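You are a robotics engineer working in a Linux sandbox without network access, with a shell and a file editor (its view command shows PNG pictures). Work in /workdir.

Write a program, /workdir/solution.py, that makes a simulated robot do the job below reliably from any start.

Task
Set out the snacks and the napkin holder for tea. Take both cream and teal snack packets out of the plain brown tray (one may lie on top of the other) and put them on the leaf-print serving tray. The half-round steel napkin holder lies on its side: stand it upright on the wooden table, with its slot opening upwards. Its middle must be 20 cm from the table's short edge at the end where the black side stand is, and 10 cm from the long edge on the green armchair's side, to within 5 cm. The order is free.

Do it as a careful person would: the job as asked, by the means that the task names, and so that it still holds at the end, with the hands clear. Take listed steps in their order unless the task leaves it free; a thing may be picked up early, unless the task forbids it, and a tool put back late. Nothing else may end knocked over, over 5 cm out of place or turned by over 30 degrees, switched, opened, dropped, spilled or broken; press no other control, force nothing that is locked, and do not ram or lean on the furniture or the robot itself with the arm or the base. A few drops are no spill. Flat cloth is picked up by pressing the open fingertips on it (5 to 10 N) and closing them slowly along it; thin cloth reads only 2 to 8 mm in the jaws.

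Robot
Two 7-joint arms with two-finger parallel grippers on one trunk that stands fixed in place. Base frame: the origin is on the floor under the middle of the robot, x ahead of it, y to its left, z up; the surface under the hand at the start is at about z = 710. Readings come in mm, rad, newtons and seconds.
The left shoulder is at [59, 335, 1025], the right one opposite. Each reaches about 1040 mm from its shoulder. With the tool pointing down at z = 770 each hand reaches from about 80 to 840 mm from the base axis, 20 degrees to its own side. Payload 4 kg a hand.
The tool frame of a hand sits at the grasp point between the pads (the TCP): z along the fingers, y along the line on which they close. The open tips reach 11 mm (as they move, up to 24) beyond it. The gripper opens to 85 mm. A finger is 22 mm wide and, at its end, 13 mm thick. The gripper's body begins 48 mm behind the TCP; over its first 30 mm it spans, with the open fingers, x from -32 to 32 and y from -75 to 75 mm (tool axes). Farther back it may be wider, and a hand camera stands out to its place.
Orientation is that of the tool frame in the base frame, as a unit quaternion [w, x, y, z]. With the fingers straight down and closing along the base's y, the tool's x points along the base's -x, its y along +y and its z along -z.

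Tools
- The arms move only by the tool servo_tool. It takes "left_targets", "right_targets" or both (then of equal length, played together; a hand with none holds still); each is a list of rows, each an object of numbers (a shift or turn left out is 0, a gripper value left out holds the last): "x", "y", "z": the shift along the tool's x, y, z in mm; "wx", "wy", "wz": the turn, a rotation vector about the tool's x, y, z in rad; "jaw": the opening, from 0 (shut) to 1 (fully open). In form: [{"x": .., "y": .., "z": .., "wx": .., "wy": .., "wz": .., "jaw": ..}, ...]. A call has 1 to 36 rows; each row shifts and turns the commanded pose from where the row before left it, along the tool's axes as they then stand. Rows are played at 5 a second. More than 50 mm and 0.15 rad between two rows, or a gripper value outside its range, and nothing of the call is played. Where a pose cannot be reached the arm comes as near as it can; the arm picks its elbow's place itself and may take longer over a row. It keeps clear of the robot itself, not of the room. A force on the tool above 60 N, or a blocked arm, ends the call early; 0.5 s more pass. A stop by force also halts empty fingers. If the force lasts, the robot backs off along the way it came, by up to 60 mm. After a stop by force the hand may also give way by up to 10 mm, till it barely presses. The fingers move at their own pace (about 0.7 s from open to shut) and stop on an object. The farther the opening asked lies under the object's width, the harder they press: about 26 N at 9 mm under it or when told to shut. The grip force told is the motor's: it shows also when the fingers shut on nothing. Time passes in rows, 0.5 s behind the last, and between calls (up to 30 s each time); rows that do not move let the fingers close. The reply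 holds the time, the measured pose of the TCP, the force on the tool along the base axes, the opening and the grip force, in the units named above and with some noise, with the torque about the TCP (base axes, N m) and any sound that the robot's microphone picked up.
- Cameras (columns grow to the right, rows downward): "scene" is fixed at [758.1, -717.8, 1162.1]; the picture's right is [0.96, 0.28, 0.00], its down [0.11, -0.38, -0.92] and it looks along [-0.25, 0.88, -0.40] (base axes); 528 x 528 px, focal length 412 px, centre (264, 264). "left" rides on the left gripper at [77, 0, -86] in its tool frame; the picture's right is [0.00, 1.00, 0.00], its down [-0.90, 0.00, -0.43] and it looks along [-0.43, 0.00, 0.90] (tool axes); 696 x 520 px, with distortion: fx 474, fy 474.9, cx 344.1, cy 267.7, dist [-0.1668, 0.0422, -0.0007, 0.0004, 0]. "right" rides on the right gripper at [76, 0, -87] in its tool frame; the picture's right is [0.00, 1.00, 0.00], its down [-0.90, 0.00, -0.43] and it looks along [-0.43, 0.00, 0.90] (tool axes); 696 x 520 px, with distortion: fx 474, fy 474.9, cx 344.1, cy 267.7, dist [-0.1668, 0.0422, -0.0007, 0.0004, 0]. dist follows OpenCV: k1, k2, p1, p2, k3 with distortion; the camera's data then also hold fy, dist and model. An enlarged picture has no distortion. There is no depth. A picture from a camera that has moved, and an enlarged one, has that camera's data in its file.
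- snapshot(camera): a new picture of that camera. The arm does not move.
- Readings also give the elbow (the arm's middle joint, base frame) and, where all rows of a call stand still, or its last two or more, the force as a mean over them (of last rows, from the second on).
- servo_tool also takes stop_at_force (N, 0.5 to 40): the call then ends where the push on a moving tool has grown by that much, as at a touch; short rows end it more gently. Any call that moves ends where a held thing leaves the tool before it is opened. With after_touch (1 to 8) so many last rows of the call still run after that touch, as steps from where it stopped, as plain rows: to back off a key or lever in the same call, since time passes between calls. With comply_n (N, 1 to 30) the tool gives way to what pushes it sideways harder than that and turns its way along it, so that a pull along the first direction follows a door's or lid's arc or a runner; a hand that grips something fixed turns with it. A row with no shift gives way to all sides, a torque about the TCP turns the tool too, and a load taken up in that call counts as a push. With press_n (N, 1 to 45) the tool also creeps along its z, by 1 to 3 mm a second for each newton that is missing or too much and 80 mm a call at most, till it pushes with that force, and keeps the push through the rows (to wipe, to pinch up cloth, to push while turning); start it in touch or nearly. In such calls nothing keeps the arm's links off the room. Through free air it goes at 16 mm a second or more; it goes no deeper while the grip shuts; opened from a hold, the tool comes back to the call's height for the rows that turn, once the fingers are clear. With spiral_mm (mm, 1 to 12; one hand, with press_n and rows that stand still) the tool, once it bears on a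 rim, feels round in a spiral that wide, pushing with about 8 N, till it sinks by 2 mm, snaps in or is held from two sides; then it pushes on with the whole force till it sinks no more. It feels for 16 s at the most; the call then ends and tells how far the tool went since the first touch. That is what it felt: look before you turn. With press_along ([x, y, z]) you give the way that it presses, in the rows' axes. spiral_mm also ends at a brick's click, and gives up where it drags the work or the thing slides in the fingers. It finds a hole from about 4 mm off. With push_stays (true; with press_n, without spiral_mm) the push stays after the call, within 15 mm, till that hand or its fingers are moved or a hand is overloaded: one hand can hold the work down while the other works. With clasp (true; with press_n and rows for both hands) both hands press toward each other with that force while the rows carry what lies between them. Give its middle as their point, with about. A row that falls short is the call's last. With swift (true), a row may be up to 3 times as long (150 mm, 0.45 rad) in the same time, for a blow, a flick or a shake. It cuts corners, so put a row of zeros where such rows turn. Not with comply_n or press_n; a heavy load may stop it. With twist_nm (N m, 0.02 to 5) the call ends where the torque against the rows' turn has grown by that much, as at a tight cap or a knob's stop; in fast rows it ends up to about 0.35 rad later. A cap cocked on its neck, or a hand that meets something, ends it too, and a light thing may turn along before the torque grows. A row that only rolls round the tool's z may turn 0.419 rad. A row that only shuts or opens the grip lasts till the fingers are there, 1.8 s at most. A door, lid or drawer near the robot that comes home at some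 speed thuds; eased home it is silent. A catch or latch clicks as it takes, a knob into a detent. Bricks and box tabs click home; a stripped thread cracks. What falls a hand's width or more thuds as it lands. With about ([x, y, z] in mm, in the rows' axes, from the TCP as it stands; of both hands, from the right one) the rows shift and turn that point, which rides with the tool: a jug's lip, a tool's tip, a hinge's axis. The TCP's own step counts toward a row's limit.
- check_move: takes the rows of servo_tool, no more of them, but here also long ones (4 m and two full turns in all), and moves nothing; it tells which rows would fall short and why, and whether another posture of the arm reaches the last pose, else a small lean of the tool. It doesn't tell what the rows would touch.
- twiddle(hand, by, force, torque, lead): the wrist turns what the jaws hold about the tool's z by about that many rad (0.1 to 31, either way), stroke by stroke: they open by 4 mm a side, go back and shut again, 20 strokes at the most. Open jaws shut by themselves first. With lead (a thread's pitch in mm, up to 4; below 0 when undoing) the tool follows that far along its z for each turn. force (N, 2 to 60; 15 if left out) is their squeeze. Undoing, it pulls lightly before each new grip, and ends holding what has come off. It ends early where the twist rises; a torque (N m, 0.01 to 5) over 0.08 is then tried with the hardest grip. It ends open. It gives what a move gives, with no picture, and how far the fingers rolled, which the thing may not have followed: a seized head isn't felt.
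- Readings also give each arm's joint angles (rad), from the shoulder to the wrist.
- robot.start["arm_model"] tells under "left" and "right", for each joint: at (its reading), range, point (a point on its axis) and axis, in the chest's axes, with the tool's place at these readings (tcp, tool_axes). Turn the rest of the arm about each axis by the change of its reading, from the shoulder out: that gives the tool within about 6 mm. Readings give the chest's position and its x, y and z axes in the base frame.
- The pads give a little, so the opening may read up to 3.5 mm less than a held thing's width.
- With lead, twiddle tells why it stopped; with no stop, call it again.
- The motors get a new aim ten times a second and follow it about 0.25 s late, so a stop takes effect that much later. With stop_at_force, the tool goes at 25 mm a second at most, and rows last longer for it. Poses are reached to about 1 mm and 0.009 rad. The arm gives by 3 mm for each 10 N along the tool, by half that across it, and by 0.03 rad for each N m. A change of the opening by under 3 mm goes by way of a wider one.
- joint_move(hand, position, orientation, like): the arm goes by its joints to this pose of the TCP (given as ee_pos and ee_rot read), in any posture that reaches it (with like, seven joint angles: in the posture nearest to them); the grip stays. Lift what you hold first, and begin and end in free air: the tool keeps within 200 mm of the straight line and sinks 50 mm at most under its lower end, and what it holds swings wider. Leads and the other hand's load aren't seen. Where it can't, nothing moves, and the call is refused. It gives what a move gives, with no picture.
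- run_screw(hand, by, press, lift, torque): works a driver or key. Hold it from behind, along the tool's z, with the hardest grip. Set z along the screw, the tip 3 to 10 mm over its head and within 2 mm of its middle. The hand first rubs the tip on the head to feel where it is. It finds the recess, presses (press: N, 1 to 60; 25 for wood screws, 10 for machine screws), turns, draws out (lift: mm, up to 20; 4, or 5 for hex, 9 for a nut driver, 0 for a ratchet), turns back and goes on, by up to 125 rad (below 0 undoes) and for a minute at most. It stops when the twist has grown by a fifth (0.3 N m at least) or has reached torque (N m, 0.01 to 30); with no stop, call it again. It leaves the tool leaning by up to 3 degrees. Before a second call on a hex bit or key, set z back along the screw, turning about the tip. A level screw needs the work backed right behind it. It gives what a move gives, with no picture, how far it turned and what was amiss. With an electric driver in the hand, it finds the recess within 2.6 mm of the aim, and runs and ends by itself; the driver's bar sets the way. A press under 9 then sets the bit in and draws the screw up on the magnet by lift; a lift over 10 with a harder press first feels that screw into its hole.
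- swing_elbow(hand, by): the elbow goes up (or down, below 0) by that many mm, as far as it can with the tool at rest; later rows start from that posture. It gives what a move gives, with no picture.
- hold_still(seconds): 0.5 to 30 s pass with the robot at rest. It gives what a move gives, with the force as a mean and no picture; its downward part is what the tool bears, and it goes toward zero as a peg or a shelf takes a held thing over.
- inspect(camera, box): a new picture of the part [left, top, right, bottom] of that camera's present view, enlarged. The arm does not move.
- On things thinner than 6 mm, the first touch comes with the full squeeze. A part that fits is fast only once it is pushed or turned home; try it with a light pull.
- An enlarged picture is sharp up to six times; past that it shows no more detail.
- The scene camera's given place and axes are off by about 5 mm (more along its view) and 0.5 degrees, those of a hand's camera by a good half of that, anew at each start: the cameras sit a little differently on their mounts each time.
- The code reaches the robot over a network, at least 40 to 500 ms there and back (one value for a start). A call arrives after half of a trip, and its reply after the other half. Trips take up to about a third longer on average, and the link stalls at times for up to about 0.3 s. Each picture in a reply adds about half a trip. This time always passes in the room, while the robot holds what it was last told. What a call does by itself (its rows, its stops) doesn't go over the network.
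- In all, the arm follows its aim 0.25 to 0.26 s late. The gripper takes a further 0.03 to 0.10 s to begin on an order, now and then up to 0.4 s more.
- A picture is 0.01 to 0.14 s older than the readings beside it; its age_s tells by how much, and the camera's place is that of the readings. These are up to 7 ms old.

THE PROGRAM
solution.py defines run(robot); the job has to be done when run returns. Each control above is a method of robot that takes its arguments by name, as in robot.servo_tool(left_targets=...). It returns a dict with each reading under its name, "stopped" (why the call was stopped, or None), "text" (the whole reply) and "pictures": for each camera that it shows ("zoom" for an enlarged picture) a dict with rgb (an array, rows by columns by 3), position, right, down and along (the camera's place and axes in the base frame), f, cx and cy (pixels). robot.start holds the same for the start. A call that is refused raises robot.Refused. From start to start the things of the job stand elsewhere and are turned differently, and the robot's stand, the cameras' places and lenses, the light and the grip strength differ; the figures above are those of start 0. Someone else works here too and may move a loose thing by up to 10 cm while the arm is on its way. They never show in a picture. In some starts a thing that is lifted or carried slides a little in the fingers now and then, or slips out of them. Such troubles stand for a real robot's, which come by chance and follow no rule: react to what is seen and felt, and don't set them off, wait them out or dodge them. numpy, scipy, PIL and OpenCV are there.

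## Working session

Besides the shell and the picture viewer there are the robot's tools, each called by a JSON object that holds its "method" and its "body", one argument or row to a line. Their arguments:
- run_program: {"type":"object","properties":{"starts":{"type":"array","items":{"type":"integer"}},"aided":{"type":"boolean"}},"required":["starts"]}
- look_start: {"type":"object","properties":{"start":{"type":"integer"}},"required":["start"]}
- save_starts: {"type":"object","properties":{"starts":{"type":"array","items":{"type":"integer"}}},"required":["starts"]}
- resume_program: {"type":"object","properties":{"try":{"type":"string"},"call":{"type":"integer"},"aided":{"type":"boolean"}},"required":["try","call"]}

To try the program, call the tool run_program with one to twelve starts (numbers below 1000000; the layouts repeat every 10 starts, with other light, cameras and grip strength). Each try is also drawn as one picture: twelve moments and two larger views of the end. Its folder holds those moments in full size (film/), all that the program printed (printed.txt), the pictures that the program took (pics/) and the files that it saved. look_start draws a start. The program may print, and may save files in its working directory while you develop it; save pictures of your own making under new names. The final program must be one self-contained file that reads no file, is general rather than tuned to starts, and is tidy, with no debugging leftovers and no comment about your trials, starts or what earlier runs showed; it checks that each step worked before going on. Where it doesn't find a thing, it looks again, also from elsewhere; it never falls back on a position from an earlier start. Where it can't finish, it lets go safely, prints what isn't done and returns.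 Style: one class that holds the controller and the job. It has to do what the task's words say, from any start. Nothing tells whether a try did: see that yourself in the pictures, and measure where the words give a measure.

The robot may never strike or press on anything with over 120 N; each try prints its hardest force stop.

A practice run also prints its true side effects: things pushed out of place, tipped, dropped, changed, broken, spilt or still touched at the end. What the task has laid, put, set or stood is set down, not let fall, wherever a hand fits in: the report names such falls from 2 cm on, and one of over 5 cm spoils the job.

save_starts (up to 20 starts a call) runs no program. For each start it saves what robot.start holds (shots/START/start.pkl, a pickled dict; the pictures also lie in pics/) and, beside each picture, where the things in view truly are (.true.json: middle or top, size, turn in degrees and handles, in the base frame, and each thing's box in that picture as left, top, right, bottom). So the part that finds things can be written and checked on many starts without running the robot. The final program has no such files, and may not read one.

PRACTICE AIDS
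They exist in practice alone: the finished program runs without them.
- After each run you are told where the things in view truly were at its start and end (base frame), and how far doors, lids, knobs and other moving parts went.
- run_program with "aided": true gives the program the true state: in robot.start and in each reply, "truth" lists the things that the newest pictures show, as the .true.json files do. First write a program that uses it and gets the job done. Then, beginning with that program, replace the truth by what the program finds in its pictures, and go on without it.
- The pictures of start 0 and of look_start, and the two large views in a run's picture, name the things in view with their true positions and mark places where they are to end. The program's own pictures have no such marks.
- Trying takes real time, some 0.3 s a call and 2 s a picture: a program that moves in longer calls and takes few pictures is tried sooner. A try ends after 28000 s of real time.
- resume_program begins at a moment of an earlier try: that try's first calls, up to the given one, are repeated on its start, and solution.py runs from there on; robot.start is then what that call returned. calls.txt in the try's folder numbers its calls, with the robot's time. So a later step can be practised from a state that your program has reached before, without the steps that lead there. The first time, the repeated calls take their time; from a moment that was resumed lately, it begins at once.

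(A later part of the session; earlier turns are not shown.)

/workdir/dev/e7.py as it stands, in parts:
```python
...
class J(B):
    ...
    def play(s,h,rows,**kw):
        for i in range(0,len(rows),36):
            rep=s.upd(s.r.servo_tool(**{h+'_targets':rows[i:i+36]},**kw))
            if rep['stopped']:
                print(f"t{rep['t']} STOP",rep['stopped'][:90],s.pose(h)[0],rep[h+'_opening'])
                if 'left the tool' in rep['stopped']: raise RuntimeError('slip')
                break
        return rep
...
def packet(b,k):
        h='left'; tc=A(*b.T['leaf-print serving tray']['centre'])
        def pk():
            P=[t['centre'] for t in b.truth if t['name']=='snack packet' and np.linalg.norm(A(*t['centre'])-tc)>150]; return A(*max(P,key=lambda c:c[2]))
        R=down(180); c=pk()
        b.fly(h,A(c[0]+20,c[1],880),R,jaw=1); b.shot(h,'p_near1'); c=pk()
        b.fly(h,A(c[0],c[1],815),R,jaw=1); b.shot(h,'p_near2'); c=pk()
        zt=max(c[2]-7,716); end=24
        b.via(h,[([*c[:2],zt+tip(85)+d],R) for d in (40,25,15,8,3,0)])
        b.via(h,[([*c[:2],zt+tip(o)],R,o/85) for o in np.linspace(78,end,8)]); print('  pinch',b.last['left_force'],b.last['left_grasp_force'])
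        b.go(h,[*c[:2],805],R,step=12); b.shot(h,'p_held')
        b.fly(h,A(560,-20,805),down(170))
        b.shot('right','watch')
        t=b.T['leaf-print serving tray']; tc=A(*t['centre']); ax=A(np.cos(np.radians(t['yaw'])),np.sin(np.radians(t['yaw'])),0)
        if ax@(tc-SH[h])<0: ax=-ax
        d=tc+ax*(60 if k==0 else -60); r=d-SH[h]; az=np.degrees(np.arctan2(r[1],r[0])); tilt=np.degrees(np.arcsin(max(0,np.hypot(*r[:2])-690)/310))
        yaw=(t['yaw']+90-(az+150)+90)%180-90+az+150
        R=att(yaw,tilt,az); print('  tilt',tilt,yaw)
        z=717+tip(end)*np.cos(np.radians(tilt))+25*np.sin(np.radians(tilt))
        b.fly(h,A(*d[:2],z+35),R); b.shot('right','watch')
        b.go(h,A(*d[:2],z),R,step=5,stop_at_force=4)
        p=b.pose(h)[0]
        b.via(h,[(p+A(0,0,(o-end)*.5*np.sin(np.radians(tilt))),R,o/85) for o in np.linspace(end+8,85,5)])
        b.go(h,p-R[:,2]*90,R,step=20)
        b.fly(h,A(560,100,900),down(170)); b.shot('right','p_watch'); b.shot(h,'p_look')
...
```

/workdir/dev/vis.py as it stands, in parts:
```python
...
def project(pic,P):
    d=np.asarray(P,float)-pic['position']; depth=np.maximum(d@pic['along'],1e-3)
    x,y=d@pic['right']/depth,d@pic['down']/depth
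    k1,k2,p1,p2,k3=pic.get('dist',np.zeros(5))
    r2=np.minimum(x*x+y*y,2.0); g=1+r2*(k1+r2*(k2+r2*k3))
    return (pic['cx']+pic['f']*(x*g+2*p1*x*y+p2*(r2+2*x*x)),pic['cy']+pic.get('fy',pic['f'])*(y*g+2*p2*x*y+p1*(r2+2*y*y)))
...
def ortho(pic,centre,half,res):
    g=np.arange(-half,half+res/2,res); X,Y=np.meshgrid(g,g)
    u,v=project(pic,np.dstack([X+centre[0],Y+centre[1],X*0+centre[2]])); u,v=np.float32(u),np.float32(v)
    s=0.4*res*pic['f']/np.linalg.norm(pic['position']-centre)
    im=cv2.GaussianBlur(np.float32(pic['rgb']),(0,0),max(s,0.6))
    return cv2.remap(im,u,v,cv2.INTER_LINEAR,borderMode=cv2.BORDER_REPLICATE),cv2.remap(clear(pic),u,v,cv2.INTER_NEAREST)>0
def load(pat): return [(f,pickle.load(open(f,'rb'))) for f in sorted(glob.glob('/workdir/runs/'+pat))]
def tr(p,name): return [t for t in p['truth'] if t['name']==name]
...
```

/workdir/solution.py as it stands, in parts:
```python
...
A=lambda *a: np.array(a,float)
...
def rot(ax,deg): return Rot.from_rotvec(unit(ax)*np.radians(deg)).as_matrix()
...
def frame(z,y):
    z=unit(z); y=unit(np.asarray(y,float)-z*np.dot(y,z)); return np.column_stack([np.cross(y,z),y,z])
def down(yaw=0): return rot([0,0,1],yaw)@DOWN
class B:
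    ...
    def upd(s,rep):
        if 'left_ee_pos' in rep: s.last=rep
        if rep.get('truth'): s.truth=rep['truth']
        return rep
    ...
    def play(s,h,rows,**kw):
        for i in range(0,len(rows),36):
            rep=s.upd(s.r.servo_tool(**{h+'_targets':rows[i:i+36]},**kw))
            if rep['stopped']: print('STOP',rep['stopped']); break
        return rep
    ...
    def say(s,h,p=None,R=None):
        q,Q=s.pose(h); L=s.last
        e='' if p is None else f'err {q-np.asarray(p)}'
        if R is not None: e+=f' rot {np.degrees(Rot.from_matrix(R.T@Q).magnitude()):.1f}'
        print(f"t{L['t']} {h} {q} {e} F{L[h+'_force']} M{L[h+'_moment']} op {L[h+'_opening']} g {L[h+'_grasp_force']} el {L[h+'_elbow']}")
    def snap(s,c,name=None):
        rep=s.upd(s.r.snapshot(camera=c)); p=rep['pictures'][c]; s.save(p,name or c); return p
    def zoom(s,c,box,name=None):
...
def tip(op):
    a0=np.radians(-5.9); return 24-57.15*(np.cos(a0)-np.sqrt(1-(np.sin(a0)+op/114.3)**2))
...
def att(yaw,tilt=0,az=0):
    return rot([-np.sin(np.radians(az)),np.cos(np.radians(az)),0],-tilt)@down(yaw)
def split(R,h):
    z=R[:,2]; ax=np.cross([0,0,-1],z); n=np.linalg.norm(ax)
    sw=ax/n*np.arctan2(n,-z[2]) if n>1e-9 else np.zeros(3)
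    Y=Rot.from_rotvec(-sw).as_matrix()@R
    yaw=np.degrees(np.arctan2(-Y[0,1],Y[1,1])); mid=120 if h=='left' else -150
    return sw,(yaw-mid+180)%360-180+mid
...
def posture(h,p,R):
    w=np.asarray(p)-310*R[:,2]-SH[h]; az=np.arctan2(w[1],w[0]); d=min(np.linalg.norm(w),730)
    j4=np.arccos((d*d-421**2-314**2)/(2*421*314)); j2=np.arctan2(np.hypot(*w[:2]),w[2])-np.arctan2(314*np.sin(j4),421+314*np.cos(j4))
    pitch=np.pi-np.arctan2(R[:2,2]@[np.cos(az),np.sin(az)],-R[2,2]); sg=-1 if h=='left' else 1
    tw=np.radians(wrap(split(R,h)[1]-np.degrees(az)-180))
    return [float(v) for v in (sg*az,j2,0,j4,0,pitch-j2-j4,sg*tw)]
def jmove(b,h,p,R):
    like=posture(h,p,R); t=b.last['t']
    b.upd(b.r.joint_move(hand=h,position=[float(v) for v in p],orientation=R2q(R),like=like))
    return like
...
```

```bash
cd /workdir/dev; python - <<'EOF'
from vis import *
def col(p,P):
    im,_=ortho(p,np.array(P,float),6,2); c=np.median(im.reshape(-1,3),0)+4; return f"{c[1]-4:3.0f} {np.log(c[0]/c[1]):+.2f} {np.log(c[2]/c[1]):+.2f}"
print('wood x4 | brown rim, floor')
for f,p in load('00[89]*/x02*corner.pkl'):
    b=A(*tr(p,'brown tray')[0]['centre']); b[2]=0
    print(f[14:25],' | '.join(col(p,b+d) for d in (A(230,-200,710),A(235,-330,710),A(100,-200,710),A(100,-400,710),A(60,-180,750),A(120,-120,714))))
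EOF
cat > /workdir/dev/main.py <<'EOF'
"""Set out the snack packets and the napkin holder for tea.

The napkin holder is picked up across its base and top by the left hand, passed to the right
hand, which takes it by its two faces, and stood at the place measured from the table's corner.
Each soft packet is pinched from above, carried low and laid on the leaf-print tray.
All places come from the hand cameras; lengths are in mm and angles in degrees.
"""
import cv2
import numpy as np
from scipy.spatial.transform import Rotation

UP = np.array([0.0, 0.0, 1.0])
TABLE = 710.0                       # height of the table top
SAFE = 880.0                        # an empty hand travels at least this high
OPEN = 85.0
SHOULDER = {"left": np.array([59.0, 335.0, 1025.0]), "right": np.array([59.0, -335.0, 1025.0])}
UPPER_ARM, FOREARM, HAND = 421.0, 314.0, 310.0
WRIST_REACH = 705.0
CAMERA, CAMERA_SLANT = np.array([77.0, 0.0, -86.0]), 25.5
HOLDER_HEIGHT, HOLDER_THICKNESS = 76.0, 23.0
PACKET_THICKNESS = 19.5

# Places to look down on; together they cover the side stand and the table within reach.
STAND_VIEW, MIDDLE_VIEW, FAR_VIEW = (620, 250), (420, -300), (800, -100)
VIEWS = [STAND_VIEW, (560, -20), MIDDLE_VIEW, FAR_VIEW, (720, -440), (380, -580), (760, 220)]
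WATCH_POST = np.array([520.0, -580.0, 1030.0])   # the right hand watches the tray from here
HANDOVER = np.array([690.0, -120.0, 790.0])


def rectangle(a, b, length, width, rounding=0.0):
    """Signed distance from a rectangle round the origin."""
    a, b = np.abs(a) - length / 2 + rounding, np.abs(b) - width / 2 + rounding
    outside = np.hypot(np.maximum(a, 0), np.maximum(b, 0))
    return outside + np.minimum(np.maximum(a, b), 0) - rounding


def tray_outline(a, b):
    return rectangle(a, b, 345, 195, 55)


# What things look like from above. A part is (colour, weight, signed distance from its outline).
# height: over the table; span: half the pattern's size; grain: mm per cell; need: least score.
SHAPES = {
    "corner": dict(height=0, span=280, grain=4, need=1.1, turns=range(-20, 21, 5), edged=True,
                   parts=[("wood", 1, lambda a, b: rectangle(a + 900, b + 900, 1800, 1800, 30))]),
    "tray": dict(height=15, span=215, grain=4, need=0.75, turns=range(0, 180, 5), edged=True,
                 parts=[("leaf", 1, tray_outline), ("wood", -0.5, tray_outline)]),
    "lying": dict(height=25, span=100, grain=2, need=0.85, turns=range(0, 360, 5), edged=True,
                  parts=[("pale", 0.5, lambda a, b: np.maximum(np.hypot(a, b - 41) - 79, b - 38))]),
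    "upright": dict(height=8, span=100, grain=2, need=0.82, turns=range(0, 180, 5), edged=True,
                    parts=[("wood", -0.5, lambda a, b: rectangle(a, b, 158, 23))]),
    "packet": dict(height=25, span=100, grain=2.5, need=0.6, turns=range(0, 360, 10), edged=False,
                   parts=[("teal", 1, lambda a, b: rectangle(a, b + 33, 128, 26)),
                          ("cream", 0.6, lambda a, b: rectangle(a, b - 15, 128, 70))]),
}


def wrap(angle, period=360):
    return (angle + period / 2) % period - period / 2


def direction(angle):
    return np.array([np.cos(np.radians(angle)), np.sin(np.radians(angle)), 0.0])


def bearing(vector):
    return np.degrees(np.arctan2(vector[1], vector[0]))


def at_height(point, z):
    return np.array([point[0], point[1], z], float)


def apart(one, other):
    return np.hypot(one[0] - other[0], one[1] - other[1])


def attitude(heading, lean=0.0, roll=0.0):
    """Fingers down, the camera's side towards heading, then leaning that way and rolled."""
    return Rotation.from_euler("ZXYX", [heading, 180, lean, roll], degrees=True).as_matrix()


def tip_length(opening):
    """How far the fingertips reach beyond the TCP."""
    return 24 - 57.15 * (0.9947 - np.sqrt(1 - (opening / 114.3 - 0.1028) ** 2))


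class TeaSetter:
    """The controller and the job. A step that goes wrong raises RuntimeError."""

    def __init__(self, robot):
        self.robot = robot
        self.state = robot.start
        self.corner = None          # the table's corner and the way of its short edge
        self.tray = None            # the leaf-print tray's middle and the way of its long side
        self.load = None            # the hand that holds something and a pose to put it back at
        self.holder_place = None    # where the holder was last seen, held or put
        self.lost_packet = None     # where a packet was last held, until it has been set down
        self.weak_pinches = 0

    # ------------------------------------------------------------------ moving

    def call(self, control, **arguments):
        try:
            reply = getattr(self.robot, control)(**arguments)
        except self.robot.Refused as refusal:
            raise RuntimeError(f"{control} was refused: {refusal}") from None
        if "left_ee_pos" in reply:
            self.state = reply
        return reply

    def pose(self, hand):
        w, x, y, z = self.state[hand + "_ee_rot"]
        position = np.array(self.state[hand + "_ee_pos"], float)
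        return position, Rotation.from_quat([x, y, z, w]).as_matrix()

    def follow(self, hand, way, touch=None):
        """Play a row for each (position, attitude, opening); True if a touch ended the move."""
        guard = {"stop_at_force": touch} if touch else {}
        for first in range(0, len(way), 36):
            rows, (p, R) = [], self.pose(hand)
            for q, Q, opening in way[first:first + 36]:
                change = [*(R.T @ (q - p)), *Rotation.from_matrix(R.T @ Q).as_rotvec()]
                rows.append(dict(zip(("x", "y", "z", "wx", "wy", "wz"), map(float, change))))
                if opening is not None:
                    rows[-1]["jaw"] = float(opening / OPEN)
                p, R = q, Q
            stopped = self.call("servo_tool", **{hand + "_targets": rows}, **guard)["stopped"]
            if stopped and touch and "as was asked" in stopped:
                return True
            if stopped:
                if "left the tool" in stopped:
                    self.load = None
                raise RuntimeError(stopped.split(";")[0])
        return False

    @staticmethod
    def twist(hand, p, heading):
        """How far the wrist is rolled from the middle of its range."""
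        return wrap(heading - bearing(p - SHOULDER[hand]))

    def unfold(self, hand, p, R):
        """An attitude as its swing from straight down and a heading within the wrist's range."""
        axis = np.cross(-UP, R[:, 2])
        size = np.linalg.norm(axis)
        swing = axis * np.arctan2(size, -R[2, 2]) / max(size, 1e-9)
        heading = bearing(Rotation.from_rotvec(-swing).apply(R[:, 0]))
        return swing, bearing(p - SHOULDER[hand]) + self.twist(hand, p, heading)

    def move(self, hand, p, R=None, opening=None, step=40, touch=None):
        """Go along a straight line; True if a touch ended the move."""
        start, now = self.pose(hand)
        swing, heading = self.unfold(hand, start, now)
        swing_end, heading_end = (swing, heading) if R is None else self.unfold(hand, p, R)
        turn = np.hypot(np.radians(heading_end - heading), np.linalg.norm(swing_end - swing))
        count = int(max(np.linalg.norm(p - start) / step, turn / 0.12)) + 1
        way = []
        for share in np.minimum(np.arange(1, count + 2) / count, 1):
            tilt = Rotation.from_rotvec(swing + (swing_end - swing) * share).as_matrix()
            turned = attitude(heading + (heading_end - heading) * share)
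            way.append((start + (p - start) * share, tilt @ turned, opening))
        touched = self.follow(hand, way, touch)
        if not touched and np.linalg.norm(self.pose(hand)[0] - p) > 12:
            raise RuntimeError(f"the {hand} hand fell short of its aim")
        return touched

    def grip(self, hand, *openings):
        """Move the fingers through these openings and tell the one reached."""
        self.follow(hand, [(*self.pose(hand), opening) for opening in openings])
        return self.state[hand + "_opening"]

    def back_off(self, hand, distance, opening=None):
        p, R = self.pose(hand)
        self.move(hand, p - distance * R[:, 2], opening=opening, step=20)

    def elbow_up(self, hand, p, R):
        """Joint angles near this pose with the elbow high, away from the wall and the table."""
        wrist = p - HAND * R[:, 2] - SHOULDER[hand]
        reach = min(np.linalg.norm(wrist), UPPER_ARM + FOREARM - 5)
        elbow = np.arccos((reach ** 2 - UPPER_ARM ** 2 - FOREARM ** 2) / (2 * UPPER_ARM * FOREARM))
        shoulder = (np.arctan2(np.hypot(*wrist[:2]), wrist[2])
                    - np.arctan2(FOREARM * np.sin(elbow), UPPER_ARM + FOREARM * np.cos(elbow)))
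        pitch = np.pi - np.arctan2(R[:, 2] @ direction(bearing(wrist)), -R[2, 2])
        roll = wrap(self.unfold(hand, p, R)[1] - bearing(wrist))
        swivel, roll = np.radians([bearing(wrist), roll]) * (-1 if hand == "left" else 1)
        return [float(q) for q in (swivel, shoulder, 0, elbow, 0, pitch - shoulder - elbow, roll)]

    def travel(self, hand, p, R):
        """Take an empty hand through the free air to a pose, and open it."""
        here, now = self.pose(hand)
        if np.linalg.norm(here - p) > 5 or Rotation.from_matrix(now.T @ R).magnitude() > 0.05:
            if here[2] < SAFE - 10:
                self.move(hand, at_height(here, SAFE))
            x, y, z, w = map(float, Rotation.from_matrix(R).as_quat())
            try:
                self.call("joint_move", hand=hand, position=p.tolist(), orientation=[w, x, y, z],
                          like=self.elbow_up(hand, p, R))
            except RuntimeError:
                self.move(hand, p, R)
        if np.linalg.norm(self.pose(hand)[0] - p) > 12:
            raise RuntimeError(f"the {hand} hand did not get through")
        if self.state[hand + "_opening"] < OPEN - 3:
            self.grip(hand, OPEN)

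    @staticmethod
    def nearer_hand(point):
        return min(SHOULDER, key=lambda hand: apart(SHOULDER[hand], point))

    def easy_heading(self, hand, p, heading, period=180):
        """Of the headings that are alike for a grasp, the one easiest on the wrist."""
        return bearing(p - SHOULDER[hand]) + wrap(self.twist(hand, p, heading), period)

    @staticmethod
    def lean_for(hand, p, heading):
        """The least lean with which the hand reaches p."""
        for lean in range(42):
            wrist = p - HAND * attitude(heading, lean)[:, 2]
            if np.linalg.norm(wrist - SHOULDER[hand]) <= WRIST_REACH:
                break
        return lean

    def view_pose(self, hand, spot):
        """The pose in which the hand's camera looks straight down, as near as it can over spot."""
        out = at_height(spot, 0) - at_height(SHOULDER[hand], 0)
        heading = bearing(out)
        camera = SHOULDER[hand] + direction(heading) * np.clip(np.linalg.norm(out), 330, 775)
        R = attitude(heading, CAMERA_SLANT)
        return at_height(camera, TABLE + 490) - R @ CAMERA, R

    def park(self, hand):
        """The left hand waits over the side stand, the right one at its post, facing the tray."""
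        if hand == "left":
            self.travel(hand, *self.view_pose(hand, STAND_VIEW))
            return
        target = at_height(self.tray[0] if self.tray else MIDDLE_VIEW, TABLE)
        slant = np.degrees(np.arctan2(apart(target, WATCH_POST) + 60, WATCH_POST[2] + 100 - TABLE))
        self.travel(hand, WATCH_POST, attitude(bearing(WATCH_POST - target), 22 - slant))

    def make_room(self, hand, place):
        """Park the other hand if it is in the way of this one's going to place."""
        other, side = ("right", 1) if hand == "left" else ("left", -1)
        p = self.pose(other)[0]
        if side * (place[1] - p[1]) < 300:
            self.park(other)

    def set_down(self, hand, p, R, openings, retreat=70):
        """Lower the load till it rests, at most to p, open through openings and draw back."""
        self.move(hand, p, R, step=4, touch=5)
        self.grip(hand, *openings)
        self.load = None
        self.back_off(hand, retreat)

    def let_go(self):
        """After a mishap: free the empty hands, and put a load back where it can rest."""
        for hand in SHOULDER:
            if self.pose(hand)[0][2] < SAFE - 60 and not (self.load and self.load[0] == hand):
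                self.grip(hand, min(self.state[hand + "_opening"] + 30, OPEN))
                self.back_off(hand, 110)
        if self.load:
            hand, p, R = self.load
            try:
                self.make_room(hand, p)
                self.move(hand, at_height(self.pose(hand)[0], p[2] + 70))
                self.move(hand, p + 70 * UP, R)
            except RuntimeError:
                p, R = at_height(self.pose(hand)[0], p[2]), None
            self.set_down(hand, p, R, [min(self.state[hand + "_opening"] + 35, OPEN)])

    # ------------------------------------------------------------------ seeing

    @staticmethod
    def project(picture, points):
        ray = points - picture["position"]
        depth = np.maximum(ray @ picture["along"], 1e-3)
        x, y = ray @ picture["right"] / depth, ray @ picture["down"] / depth
        k1, k2, p1, p2, k3 = picture.get("dist", np.zeros(5))
        r2 = np.minimum(x * x + y * y, 2.0)
        gain = 1 + r2 * (k1 + r2 * (k2 + r2 * k3))
        x, y = (x * gain + 2 * p1 * x * y + p2 * (r2 + 2 * x * x),
                y * gain + 2 * p2 * x * y + p1 * (r2 + 2 * y * y))
        return (np.float32(picture["cx"] + picture["f"] * x),
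                np.float32(picture["cy"] + picture.get("fy", picture["f"]) * y))

    def picture(self, hand):
        """A picture from the hand, with a mask of what its open fingers leave free."""
        picture = dict(self.call("snapshot", camera=hand)["pictures"][hand])
        picture["tool"] = p, R = self.pose(hand)
        picture["free"] = np.ones(picture["rgb"].shape[:2], np.uint8)
        for side in (-1, 1):
            finger = np.array([(x, side * y, z) for x in (-15, 15)
                               for y, z in ((39, 14), (56, 14), (36, -35), (85, -35))])
            outline = np.int32(np.column_stack(self.project(picture, p + finger @ R.T)))
            cv2.fillConvexPoly(picture["free"], cv2.convexHull(outline), 0)
        return picture

    def look(self, spot):
        """Look down on spot with the nearer hand."""
        hand = self.nearer_hand(spot)
        p, R = self.view_pose(hand, spot)
        self.make_room(hand, p)
        self.travel(hand, p, R)
        return self.picture(hand)

    def sample(self, picture, points, blur):
        """The colours at these points of the room, and whether they are in view."""
        u, v = self.project(picture, points)
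        image = np.float32(cv2.GaussianBlur(picture["rgb"], (0, 0), blur))
        return (cv2.remap(image, u, v, cv2.INTER_LINEAR, borderMode=cv2.BORDER_REPLICATE),
                cv2.remap(picture["free"], u, v, cv2.INTER_NEAREST))

    def plan(self, picture, centre, cells, grain):
        """The picture as a map of the level plane round centre; columns are x and rows y."""
        x, y = np.meshgrid(*[np.arange(-cells, cells + 1) * grain] * 2)
        blur = 0.4 * grain * picture["f"] / np.linalg.norm(picture["position"] - centre)
        return self.sample(picture, centre + np.dstack([x, y, 0 * x]), max(blur, 0.7))

    def layers(self, picture, centre, cells, grain):
        """Maps of the colours that matter and of the way edges run; zero where nothing is seen."""
        image, seen = self.plan(picture, centre, cells, grain)
        tone = np.log(image + 4)
        red, blue, light = tone[..., 0] - tone[..., 1], tone[..., 2] - tone[..., 1], image[..., 1]
        teal = (red < -0.55) & (blue > -0.3) & (light > 40)
        gap = np.ones((int(14 / grain) | 1,) * 2, np.uint8)
        masks = {
            "wood": (red > 0.22) & (red - blue > 0.8),
            "pale": (np.abs(red) < 0.2) & (light > 45),
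            "cream": (red > -0.5) & (red < 0.2) & (light > 75),
            "teal": cv2.morphologyEx(np.uint8(teal), cv2.MORPH_CLOSE, gap),
            "leaf": cv2.morphologyEx(np.uint8((red < -0.15) & (light < 90) & ~teal),
                                     cv2.MORPH_CLOSE, gap),
        }
        layers = {name: (mask - 0.5) * seen for name, mask in masks.items()}
        gx, gy = (cv2.Sobel(np.log(image + 15), cv2.CV_32F, *way) / 8 for way in ((1, 0), (0, 1)))
        weight = cv2.erode(seen, None) / ((gx * gx + gy * gy).sum(2) + 0.004)
        layers["cos"] = (gx * gx - gy * gy).sum(2) * weight
        layers["sin"] = (2 * gx * gy).sum(2) * weight
        return {name: np.float32(layer) for name, layer in layers.items()}

    def scan(self, picture, shape, centre, radius, grain, turns):
        """The shape's best score and turn at each place of a grid round centre."""
        cells, steps = int(shape["span"] / grain), int(radius / grain)
        layers = self.layers(picture, centre, cells + steps, grain)
        x, y = np.meshgrid(*[np.arange(-cells, cells + 1) * grain] * 2)
        best, best_turn = np.zeros((2, 2 * steps + 1, 2 * steps + 1))
        for turn in turns:
            c, s, _ = direction(turn)
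            patterns = []
            for colour, weight, outline in shape["parts"]:
                distance = outline(c * x + s * y, c * y - s * x)
                inside = np.clip(0.5 - distance / grain, 0, 1) * (distance > -100)
                around = np.clip(0.5 + distance / grain, 0, 1) * (distance < 12)
                patterns.append((colour, weight * (inside / inside.sum() - around / around.sum())))
            if shape["edged"]:
                gy, gx = np.gradient(distance, grain)
                line = np.exp(-0.5 * (distance / grain) ** 2)
                line /= line.sum()
                patterns += [("cos", line * (gx * gx - gy * gy)), ("sin", line * 2 * gx * gy)]
            score = sum(cv2.matchTemplate(layers[name], np.float32(pattern), cv2.TM_CCORR)
                        for name, pattern in patterns)
            best_turn[score > best] = turn
            best = np.maximum(best, score)
        x, y = np.meshgrid(*[np.arange(-steps, steps + 1) * grain] * 2)
        return best.ravel(), best_turn.ravel(), centre + np.c_[x.ravel(), y.ravel(), 0 * x.ravel()]

    def find(self, picture, name, near=None, radius=340, z=None, most=1):
        """The (middle, turn) of things of that shape in the picture, the best first."""
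        shape = SHAPES[name]
        grain = shape["grain"]
        centre = at_height(picture["position"] if near is None else near,
                           z or TABLE + shape["height"])
        score, turns, places = self.scan(picture, shape, centre, radius, grain, shape["turns"])
        found = []
        while len(found) < most and score.max() >= shape["need"]:
            place, turn = places[score.argmax()], turns[score.argmax()]
            score[apart(places.T, place) < 85] = 0
            fine, fine_turns, fine_places = self.scan(picture, shape, place, 3 * grain, grain / 2.5,
                                                      turn + np.arange(-4, 5))
            found.append((fine_places[fine.argmax()], fine_turns[fine.argmax()]))
        return found

    def refind(self, picture, name, near, z=None):
        found = self.find(picture, name, near, 120, z)
        if not found:
            raise RuntimeError("the thing to be picked up is no longer where it was seen")
        return found[0]

    def search(self, name, spots):
        """Look at one spot after the other until the shape is seen."""
        for spot in spots:
            for found in self.find(self.look(spot), name):
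                return found
        raise RuntimeError(f"the {name} is nowhere to be seen")

    def surface_height(self, pictures, place):
        """The height at which two pictures agree round place, or None."""
        matches = [(0.5, None)]
        for z in np.arange(TABLE, TABLE + 80, 2):
            (one, seen), (two, seen_too) = (self.plan(picture, at_height(place, z), 28, 1.3)
                                            for picture in pictures)
            both = (seen & seen_too) > 0
            if both.mean() > 0.3:
                tones = (np.log(image[..., 0] + 10) for image in (one, two))
                detail = [(tone - cv2.GaussianBlur(tone, (0, 0), 4))[both] for tone in tones]
                matches.append((np.corrcoef(detail)[0, 1], z))
        return max(matches, key=lambda match: match[0])[1]

    def camera_offset(self, pictures):
        """How far to the tool's y side things seem to be, going by the two open fingertips."""
        y, z = np.meshgrid(np.arange(-70, 70.1, 0.25), np.arange(-20, 20, 0.25))
        edges = 1.0
        for picture in pictures:
            p, R = picture["tool"]
            image, _ = self.sample(picture, p + np.dstack([0 * y + 11, y, z]) @ R.T, 1.2)
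            slope = np.abs(np.gradient(np.log(image + 10), axis=1)).sum(2)
            edges = np.minimum(edges, slope / (slope + 0.1))
        one = np.pad(edges[:, :180], ((0, 0), (80, 80)), mode="mean")
        mirrored = edges[:, ::-1][:, :180]
        score = cv2.matchTemplate(np.float32(one), np.float32(mirrored), cv2.TM_CCOEFF_NORMED)
        return (score.argmax() - 80) / 8

    def survey(self):
        """Find the table's corner between the side stand and the armchair, and the tray."""
        if not self.corner:
            self.corner = self.search("corner", [FAR_VIEW, (780, -20), (700, -200), (760, 120)])
        if not self.tray:
            self.tray = self.search("tray", [MIDDLE_VIEW] + VIEWS[1:])

    def table_point(self, from_long_edge, from_short_edge):
        corner, turn = self.corner
        return corner - from_long_edge * direction(turn) - from_short_edge * direction(turn + 90)

    def on_tray(self, point):
        """The point's place along and across the tray."""
        middle, turn = self.tray
        return (point - middle) @ direction(turn), (point - middle) @ direction(turn + 90)

    # ------------------------------------------------------------------ the napkin holder

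    def holder_step(self):
        """True if the holder is seen to stand at its place; else take it a step further."""
        self.survey()
        goal = self.table_point(100, 200)
        upright, middle, turn = self.find_holder()
        if upright and apart(middle, goal) < 35:
            return True
        try:
            if upright:
                self.take_standing(middle, turn)
                self.stand(goal)
            elif abs(self.twist("left", middle, turn)) < 160 and not self.lean_for("left", middle, turn):
                self.pass_over(middle, turn)
                self.stand(goal)
            else:
                self.bring_near(middle, turn)
        finally:
            if self.load:
                self.holder_place = self.load[1]
        return False

    def find_holder(self):
        """Whether the holder stands, its middle and its turn."""
        last = self.holder_place
        spots = [] if last is None else [last, last - [110, 60, 0]]
        for spot in spots + VIEWS:
            picture = self.look(spot)
            for found in self.find(picture, "lying"):
                return (False, *found)
            if last is not None and apart(picture["position"], last) < 200:
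                for middle, turn in self.find(picture, "upright", last, 120):
                    if tray_outline(*self.on_tray(middle)) > 20:
                        return True, middle, turn
        raise RuntimeError("the napkin holder is nowhere to be seen")

    def take_lying(self, hand, middle, turn, either_way=False):
        """Grip the lying holder across its base and top, and lift it; tell the hand's lean."""
        self.make_room(hand, middle)
        pictures = []
        for distance in (150, 70, 70, 70):
            heading = self.easy_heading(hand, middle, turn) if either_way else turn
            lean = self.lean_for(hand, middle, heading)
            R = attitude(heading, lean)
            go = self.move if pictures else self.travel
            go(hand, middle - distance * R[:, 2], R)
            pictures.append(self.picture(hand))
            aim, (middle, turn) = middle, self.refind(pictures[-1], "lying", middle)
            if len(pictures) > 1 and apart(aim, middle) < 8 and abs(wrap(turn - heading, 180)) < 5:
                break
        R = attitude(heading + wrap(turn - heading, 180), lean)
        tips = at_height(middle - self.camera_offset(pictures) * R[:, 1],
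                         TABLE + 6 + 11 * np.sin(np.radians(lean)))
        p = tips - tip_length(HOLDER_HEIGHT) * R[:, 2]
        for _ in range(3):
            self.move(hand, p + 32 * UP, R, step=20)
            if not self.move(hand, p, R, step=4, touch=4) or self.pose(hand)[0][2] < p[2] + 8:
                break
            # One finger came down on the holder; the torque tells which.
            p = p - 4 * np.sign(self.state[hand + "_moment"] @ R[:, 0]) * R[:, 1]
        else:
            raise RuntimeError("the fingers do not get down beside the napkin holder")
        if self.grip(hand, 76, 68, 60) < HOLDER_HEIGHT - 8:
            raise RuntimeError("the fingers missed the napkin holder")
        self.load = (hand, *self.pose(hand))
        self.carry(hand, at_height(p, TABLE + 85), step=15)
        return lean

    def carry(self, hand, p, R=None, step=35):
        """Move with the holder, minding where it is should it slip out."""
        width = self.state[hand + "_opening"]
        try:
            self.move(hand, p, R, step=step)
        finally:
            self.holder_place = self.pose(hand)[0]
        if self.state[hand + "_opening"] < width - 8:
            self.load = None
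            raise RuntimeError("the napkin holder slipped out")

    @staticmethod
    def face_grip(middle, axes):
        """The right hand's pose on the holder's faces; axes: along its base, its up, across."""
        slant = np.sqrt(0.5)
        R = axes @ np.array([[slant, 0, slant], [slant, 0, -slant], [0, 1, 0]])
        return middle + axes @ [-48, -3, 0], R

    def standing_grip(self, place, heading):
        along = direction(heading)
        axes = np.column_stack([along, UP, np.cross(along, UP)])
        return self.face_grip(at_height(place, TABLE + HOLDER_HEIGHT / 2), axes)

    def close_on_faces(self, p, R):
        self.move("right", p - 45 * R[:, 2], R, opening=52)
        if self.move("right", p, R, step=5, touch=5):
            raise RuntimeError("a finger met the napkin holder's edge")
        if not 16 < self.grip("right", 34, 21, 8) < 32:
            raise RuntimeError("the right hand did not get hold of the napkin holder")

    def pass_over(self, middle, turn):
        """The left hand picks the holder up and shows its faces to the right one."""
        axes = attitude(8, roll=-45)
        p, R = self.face_grip(HANDOVER, axes)
        ready = p - 220 * R[:, 2]
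        self.make_room("right", ready)
        self.travel("right", ready, R)
        self.take_lying("left", middle, turn)
        here, now = self.pose("left")
        edge = self.table_point(0, 0)
        if here[1] > edge[1]:
            heading = (self.unfold("left", here, now)[1] + self.unfold("left", HANDOVER, axes)[1]) / 2
            self.carry("left", np.array([here[0], edge[1], here[2]]), attitude(heading))
        self.carry("left", HANDOVER - 4 * axes[:, 2], axes)
        self.travel("right", ready, R)
        self.close_on_faces(p, R)
        self.grip("left", OPEN)
        self.load = ("right", *self.standing_grip(HANDOVER + [90, 0, 0], 15))
        self.back_off("left", 120)

    def take_standing(self, middle, turn):
        p, R = self.standing_grip(middle, self.easy_heading("right", middle, turn))
        self.make_room("right", p)
        self.travel("right", p - 190 * R[:, 2], R)
        middle, turn = self.refind(self.picture("right"), "upright", middle)
        p, R = self.standing_grip(middle, self.easy_heading("right", middle, turn))
        self.close_on_faces(p, R)
        self.load = ("right", p, R)
        self.carry("right", p + 30 * UP, step=10)

    def stand(self, goal):
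        p, R = self.standing_grip(goal, bearing(goal - SHOULDER["right"]))
        self.carry("right", p + 28 * UP, R)
        self.holder_place = goal
        self.set_down("right", p - 8 * UP, R, [26, 34, 43, 52], retreat=130)

    def bring_near(self, middle, turn):
        """Lay the holder where the left hand can take it for the handover."""
        along = direction(self.corner[1])
        places = [self.table_point(distance, 75) for distance in range(200, 560, 20)]
        free = [place for place in places if apart(place, SHOULDER["left"]) < WRIST_REACH - 10
                and min(tray_outline(*self.on_tray(place + end * along)) for end in (-70, 70)) > 50]
        place, heading = (free[0], self.corner[1]) if free else self.tray
        hand = self.nearer_hand(middle)
        self.make_room(hand, place)
        lean = self.take_lying(hand, middle, turn, either_way=True)
        R = attitude(self.easy_heading(hand, place, heading), lean)
        rest = at_height(place, self.load[1][2])
        self.carry(hand, at_height(place, self.pose(hand)[0][2]), R)
        self.set_down(hand, rest - 8 * UP, R, [OPEN])

    # ------------------------------------------------------------------ the snack packets

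    def packet_step(self):
        """True if both packets are seen on the tray; else bring one there."""
        self.survey()
        self.park("left")
        self.park("right")
        picture = self.picture("right")
        self.tray = (self.find(picture, "tray", self.tray[0], 150)
                     or [self.search("tray", [self.tray[0]] + VIEWS[1:])])[0]
        served = [middle for middle, _ in self.find(picture, "packet", self.tray[0], 150, most=2)
                  if self.is_served(middle)]
        if len(served) == 2:
            return True
        middle, turn = self.find_packet()
        self.serve(middle, turn, [other for other in served if apart(other, middle) > 50])
        return False

    def is_served(self, middle):
        along, across = self.on_tray(middle)
        fell = self.lost_packet is not None and apart(middle, self.lost_packet) < 70
        return abs(along) < 115 and abs(across) < 45 and not fell

    def find_packet(self):
        """A packet that is not yet in its place, first of all one that has slipped out."""
        for spot in ([] if self.lost_packet is None else [self.lost_packet]) + VIEWS:
            waiting = [found for found in self.find(self.look(spot), "packet", most=2)
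                       if not self.is_served(found[0])]
            if waiting:
                return min(waiting, key=lambda found: apart(found[0], spot))
            self.lost_packet = None
        raise RuntimeError("no further snack packet is to be seen")

    def free_place(self, hand, served):
        """Where on the tray the next packet goes, and the hand's heading and lean there."""
        middle, turn = self.tray
        along = direction(turn)
        if served:
            taken = (served[0] - middle) @ along
            offset = np.clip(taken - np.copysign(136, taken), -88, 88)
        else:
            offset = np.copysign(66, (middle - SHOULDER[hand]) @ along)
        place = at_height(middle + offset * along, TABLE + 36)
        heading = self.easy_heading(hand, place, turn, 90)
        return place, heading, self.lean_for(hand, place, heading)

    def measure_packet(self, hand, middle, turn, lean):
        """From two close pictures: the packet's middle, at the height of its top, and its turn."""
        for _ in range(3):
            heading = self.easy_heading(hand, middle, turn + 90)
            R = attitude(heading, max(lean, self.lean_for(hand, middle, heading)))
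            self.travel(hand, middle - 165 * R[:, 2] - 35 * R[:, 1], R)
            first = self.picture(hand)
            middle, turn = self.refind(first, "packet", middle)
            self.move(hand, middle - 115 * R[:, 2] + 25 * R[:, 1])
            second = self.picture(hand)
            top = self.surface_height([first, second], middle)
            if top:
                return self.refind(second, "packet", middle, top)
        raise RuntimeError("the snack packet's height cannot be made out")

    def pinch(self, hand, middle, turn, lean):
        """Press the open fingertips into the packet's top, gather a fold and lift it a little."""
        self.make_room(hand, middle)
        middle, turn = self.measure_packet(hand, middle, turn, lean)
        beneath = max(round((middle[2] - TABLE - 20) / PACKET_THICKNESS), 0)
        depth = max(beneath * PACKET_THICKNESS - 5 * self.weak_pinches, 0)
        heading = self.easy_heading(hand, middle, turn + 90)
        lean = max(lean, self.lean_for(hand, middle, heading))
        R = attitude(heading, lean)
        tips = at_height(middle, TABLE + 6 + depth + 6 * np.sin(np.radians(lean)))
        self.move(hand, at_height(tips, middle[2] + 22) - tip_length(OPEN) * R[:, 2], R, step=25)
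        self.move(hand, tips - tip_length(OPEN) * R[:, 2], R, step=4, touch=6)
        tips = self.pose(hand)[0] + tip_length(OPEN) * R[:, 2]
        self.follow(hand, [(tips - tip_length(opening) * R[:, 2], R, opening)
                           for opening in np.linspace(78, 14, 10)])
        p = self.pose(hand)[0]
        self.load = (hand, p + 4 * UP, R)
        self.weak_pinches += 1
        self.move(hand, p + 32 * UP, step=11)
        if self.state[hand + "_grasp_force"] < 0.7:
            self.set_down(hand, p + 4 * UP, R, [26, 43, 60])
            raise RuntimeError("the pinch on the snack packet is too weak")
        self.weak_pinches = 0
        return lean

    def serve(self, middle, turn, served):
        """Bring one packet to the tray, keeping it low."""
        hand = "left" if apart(middle, SHOULDER["left"]) < WRIST_REACH else self.nearer_hand(middle)
        place, _, lean = self.free_place(hand, served)
        self.make_room(hand, place)
        held_lean = self.pinch(hand, middle, turn, min(lean, 25))
        try:
            here = self.pose(hand)[0]
            over_table = self.table_point(0, 70)[1]
            if here[1] > over_table:
                self.move(hand, at_height(here, TABLE + 102), step=15)
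                self.move(hand, np.array([here[0], over_table, TABLE + 102]), step=35)
            for _ in range(3):
                if hand == "left":
                    self.tray = (self.find(self.picture("right"), "tray", self.tray[0], 130)
                                 or [self.tray])[0]
                place, heading, lean = self.free_place(hand, served)
                R = attitude(heading, max(lean, held_lean))
                p = at_height(place, TABLE + 12 + 0.2 * lean) - tip_length(14) * R[:, 2]
                if apart(self.pose(hand)[0], p) < 12:
                    break
                self.move(hand, p + 45 * UP, R, step=35)
        finally:
            self.lost_packet = self.pose(hand)[0]
        self.set_down(hand, p, R, [26, 43, 60])
        self.lost_packet = None

    # ------------------------------------------------------------------ the job

    def persist(self, step, tries):
        """Repeat a step until it sees its part done, clearing up after each mishap."""
        for _ in range(tries):
            try:
                if step():
                    return True
            except RuntimeError as mishap:
                print("Trying again:", mishap)
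                self.tidy(self.let_go)
        return False

    @staticmethod
    def tidy(action, *arguments):
        try:
            action(*arguments)
        except RuntimeError as mishap:
            print("Could not clear up:", mishap)

    def work(self):
        self.persist(self.holder_step, 8)
        served = self.persist(self.packet_step, 12)
        stood = self.persist(self.holder_step, 4)
        for hand in SHOULDER:
            if self.pose(hand)[0][2] < SAFE:
                self.tidy(self.park, hand)
        if not served:
            print("Not done: the two snack packets are not both seen on the leaf-print tray.")
        if not stood:
            print("Not done: the napkin holder is not seen standing at its place.")
        if served and stood:
            print("Done: both packets are on the tray and the napkin holder stands at its place.")


def run(robot):
    TeaSetter(robot).work()
EOF
cat > /workdir/dev/trace.py <<'EOF'


# ---- development harness
import os, re, pickle, time
START = int((re.findall(r'start(\d+)', os.getcwd()) or [0])[0])
np.set_printoptions(precision=0, suppress=True, linewidth=200)
class Traced(TeaSetter):
    def log(s, *a):
        print(f"{s.state['t']:6.1f}", *a, file=open('log.txt', 'a'))
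    def call(s, control, **kw):
        r = super().call(control, **kw); L = s.state
        h = kw.get('hand') or kw.get('camera') or ('left' if 'left_targets' in kw else 'right')
        if control != 'snapshot':
            import inspect
            who = '<'.join(f.function for f in inspect.stack(0)[1:5] if f.function not in ('follow', 'call'))
            s.log(h[0], who, s.pose(h)[0], 'F', L[h+'_force'], 'M%.2f' % np.linalg.norm(L[h+'_moment']), 'o', L[h+'_opening'], 'g', L[h+'_grasp_force'], 'el', np.array(L[h+'_elbow']), (r['stopped'] or '')[15:70])
        elif r.get('truth'):
            s.log('   truth', [(t['name'][:6], t['centre'], t.get('yaw'), t.get('tilt')) for t in r['truth'] if t['name'][:4] in ('snac', 'napk', 'leaf')])
        return r
    def picture(s, hand):
        p = super().picture(hand); s.np = getattr(s, 'np', 0) + 1; p['n'] = s.np
        pickle.dump(p, open(f'x{s.np:02d}.pkl', 'wb')); cv2.imwrite(f'x{s.np:02d}.png', p['rgb'][..., ::-1]); return p
    def scan(s, *a):
        r = super().scan(*a); s.sc.append(float(r[0].max())); return r
    def find(s, picture, name, *a, **k):
        s.sc = []; r = super().find(picture, name, *a, **k)
        s.log('   find', picture['n'], name, [round(x, 2) for x in s.sc], [(m.round().tolist(), float(t)) for m, t in r]); return r
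    def surface_height(s, *a):
        r = super().surface_height(*a); s.log('   top', r); return r
    def camera_offset(s, *a):
        r = super().camera_offset(*a); s.log('   offset', r); return r
    def let_go(s):
        s.log('LET GO'); return super().let_go()
def run(robot):
    Traced(robot).work()
EOF
cd /workdir; cat dev/main.py dev/trace.py > solution.py; cd dev; python - <<'EOF'
import main as M, lib as L, numpy as np
print(np.abs(M.attitude(30,25)-L.att(210,25,30)).max(), [round(M.tip_length(o)-L.tip(o),2) for o in (0,14,76,85)])
s=np.radians(45); Z=L.rot([0,0,1],8); u=Z@L.A(1,0,0); v=Z@L.A(0,-np.cos(s),np.sin(s)); w=np.cross(u,v); w*=np.sign(w[2])
ax=M.attitude(8,roll=-45); print(np.abs(ax-L.frame(-w,v)).max())
p,R=M.TeaSetter.face_grip(L.A(0,0,0),ax); print(np.abs(R-L.frame(u*np.sin(s)-v*np.cos(s),-w)).max(),np.abs(p+48*u+3*v).max())
class F: start={}
T=M.TeaSetter(F); 
for h,p,R in (('left',L.A(621,304,880),L.down(39)),('right',L.A(520,-480,1030),L.down(-170))): print(np.round(T.elbow_up(h,p,R),2).tolist(),np.round(L.posture(h,p,R),2).tolist())
print(np.abs(M.attitude(-30,-10)-L.att(150,10,150)).max())
EOF
```

```text
wood x4 | brown rim, floor
008_start3/  46 +0.37 -0.63 |  47 +0.38 -0.66 |  43 +0.38 -0.68 |  41 +0.44 -0.98 |  21 +0.11 -0.20 |  29 +0.27 -0.31
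008_start5/  42 +0.36 -0.63 |  47 +0.38 -0.72 |  44 +0.36 -0.60 |  46 +0.42 -0.97 |  21 +0.11 -0.18 |  27 +0.24 -0.25
009_start10  63 +0.34 -0.57 |  68 +0.34 -0.54 |  60 +0.34 -0.55 |  59 +0.40 -0.81 |  32 +0.06 -0.10 |  58 +0.27 -0.24
009_start11  47 +0.34 -0.58 |  51 +0.35 -0.64 |  49 +0.32 -0.55 |  49 +0.39 -0.82 |  26 +0.05 -0.10 |  31 +0.23 -0.22
009_start14  39 +0.38 -0.63 |  42 +0.38 -0.64 |  39 +0.38 -0.69 |  39 +0.44 -0.97 |  19 +0.13 -0.18 |  26 +0.34 -0.32
009_start16  39 +0.37 -0.71 |  42 +0.40 -0.82 |  38 +0.38 -0.73 |  40 +0.45 -1.09 |  17 +0.12 -0.25 |  38 +0.33 -0.36
009_start3/  46 +0.37 -0.63 |  47 +0.38 -0.68 |  43 +0.37 -0.68 |  41 +0.43 -0.99 |  21 +0.10 -0.20 |  29 +0.26 -0.31Traceback (most recent call last):
  File "<stdin>", line 2, in <module>
  File "/workdir/dev/main.py", line 80, in attitude
    return Rotation.from_euler("ZXYX", [heading, 180, lean, roll], degrees=True).as_matrix()
           ~~~~~~~~~~~~~~~~~~~^^^^^^^^^^^^^^^^^^^^^^^^^^^^^^^^^^^^^^^^^^^^^^^^^^
  File "scipy/spatial/transform/_rotation.pyx", line 1413, in scipy.spatial.transform._rotation.Rotation.from_euler
ValueError: Expected axis specification to be a non-empty string of upto 3 characters, got ZXYX
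```

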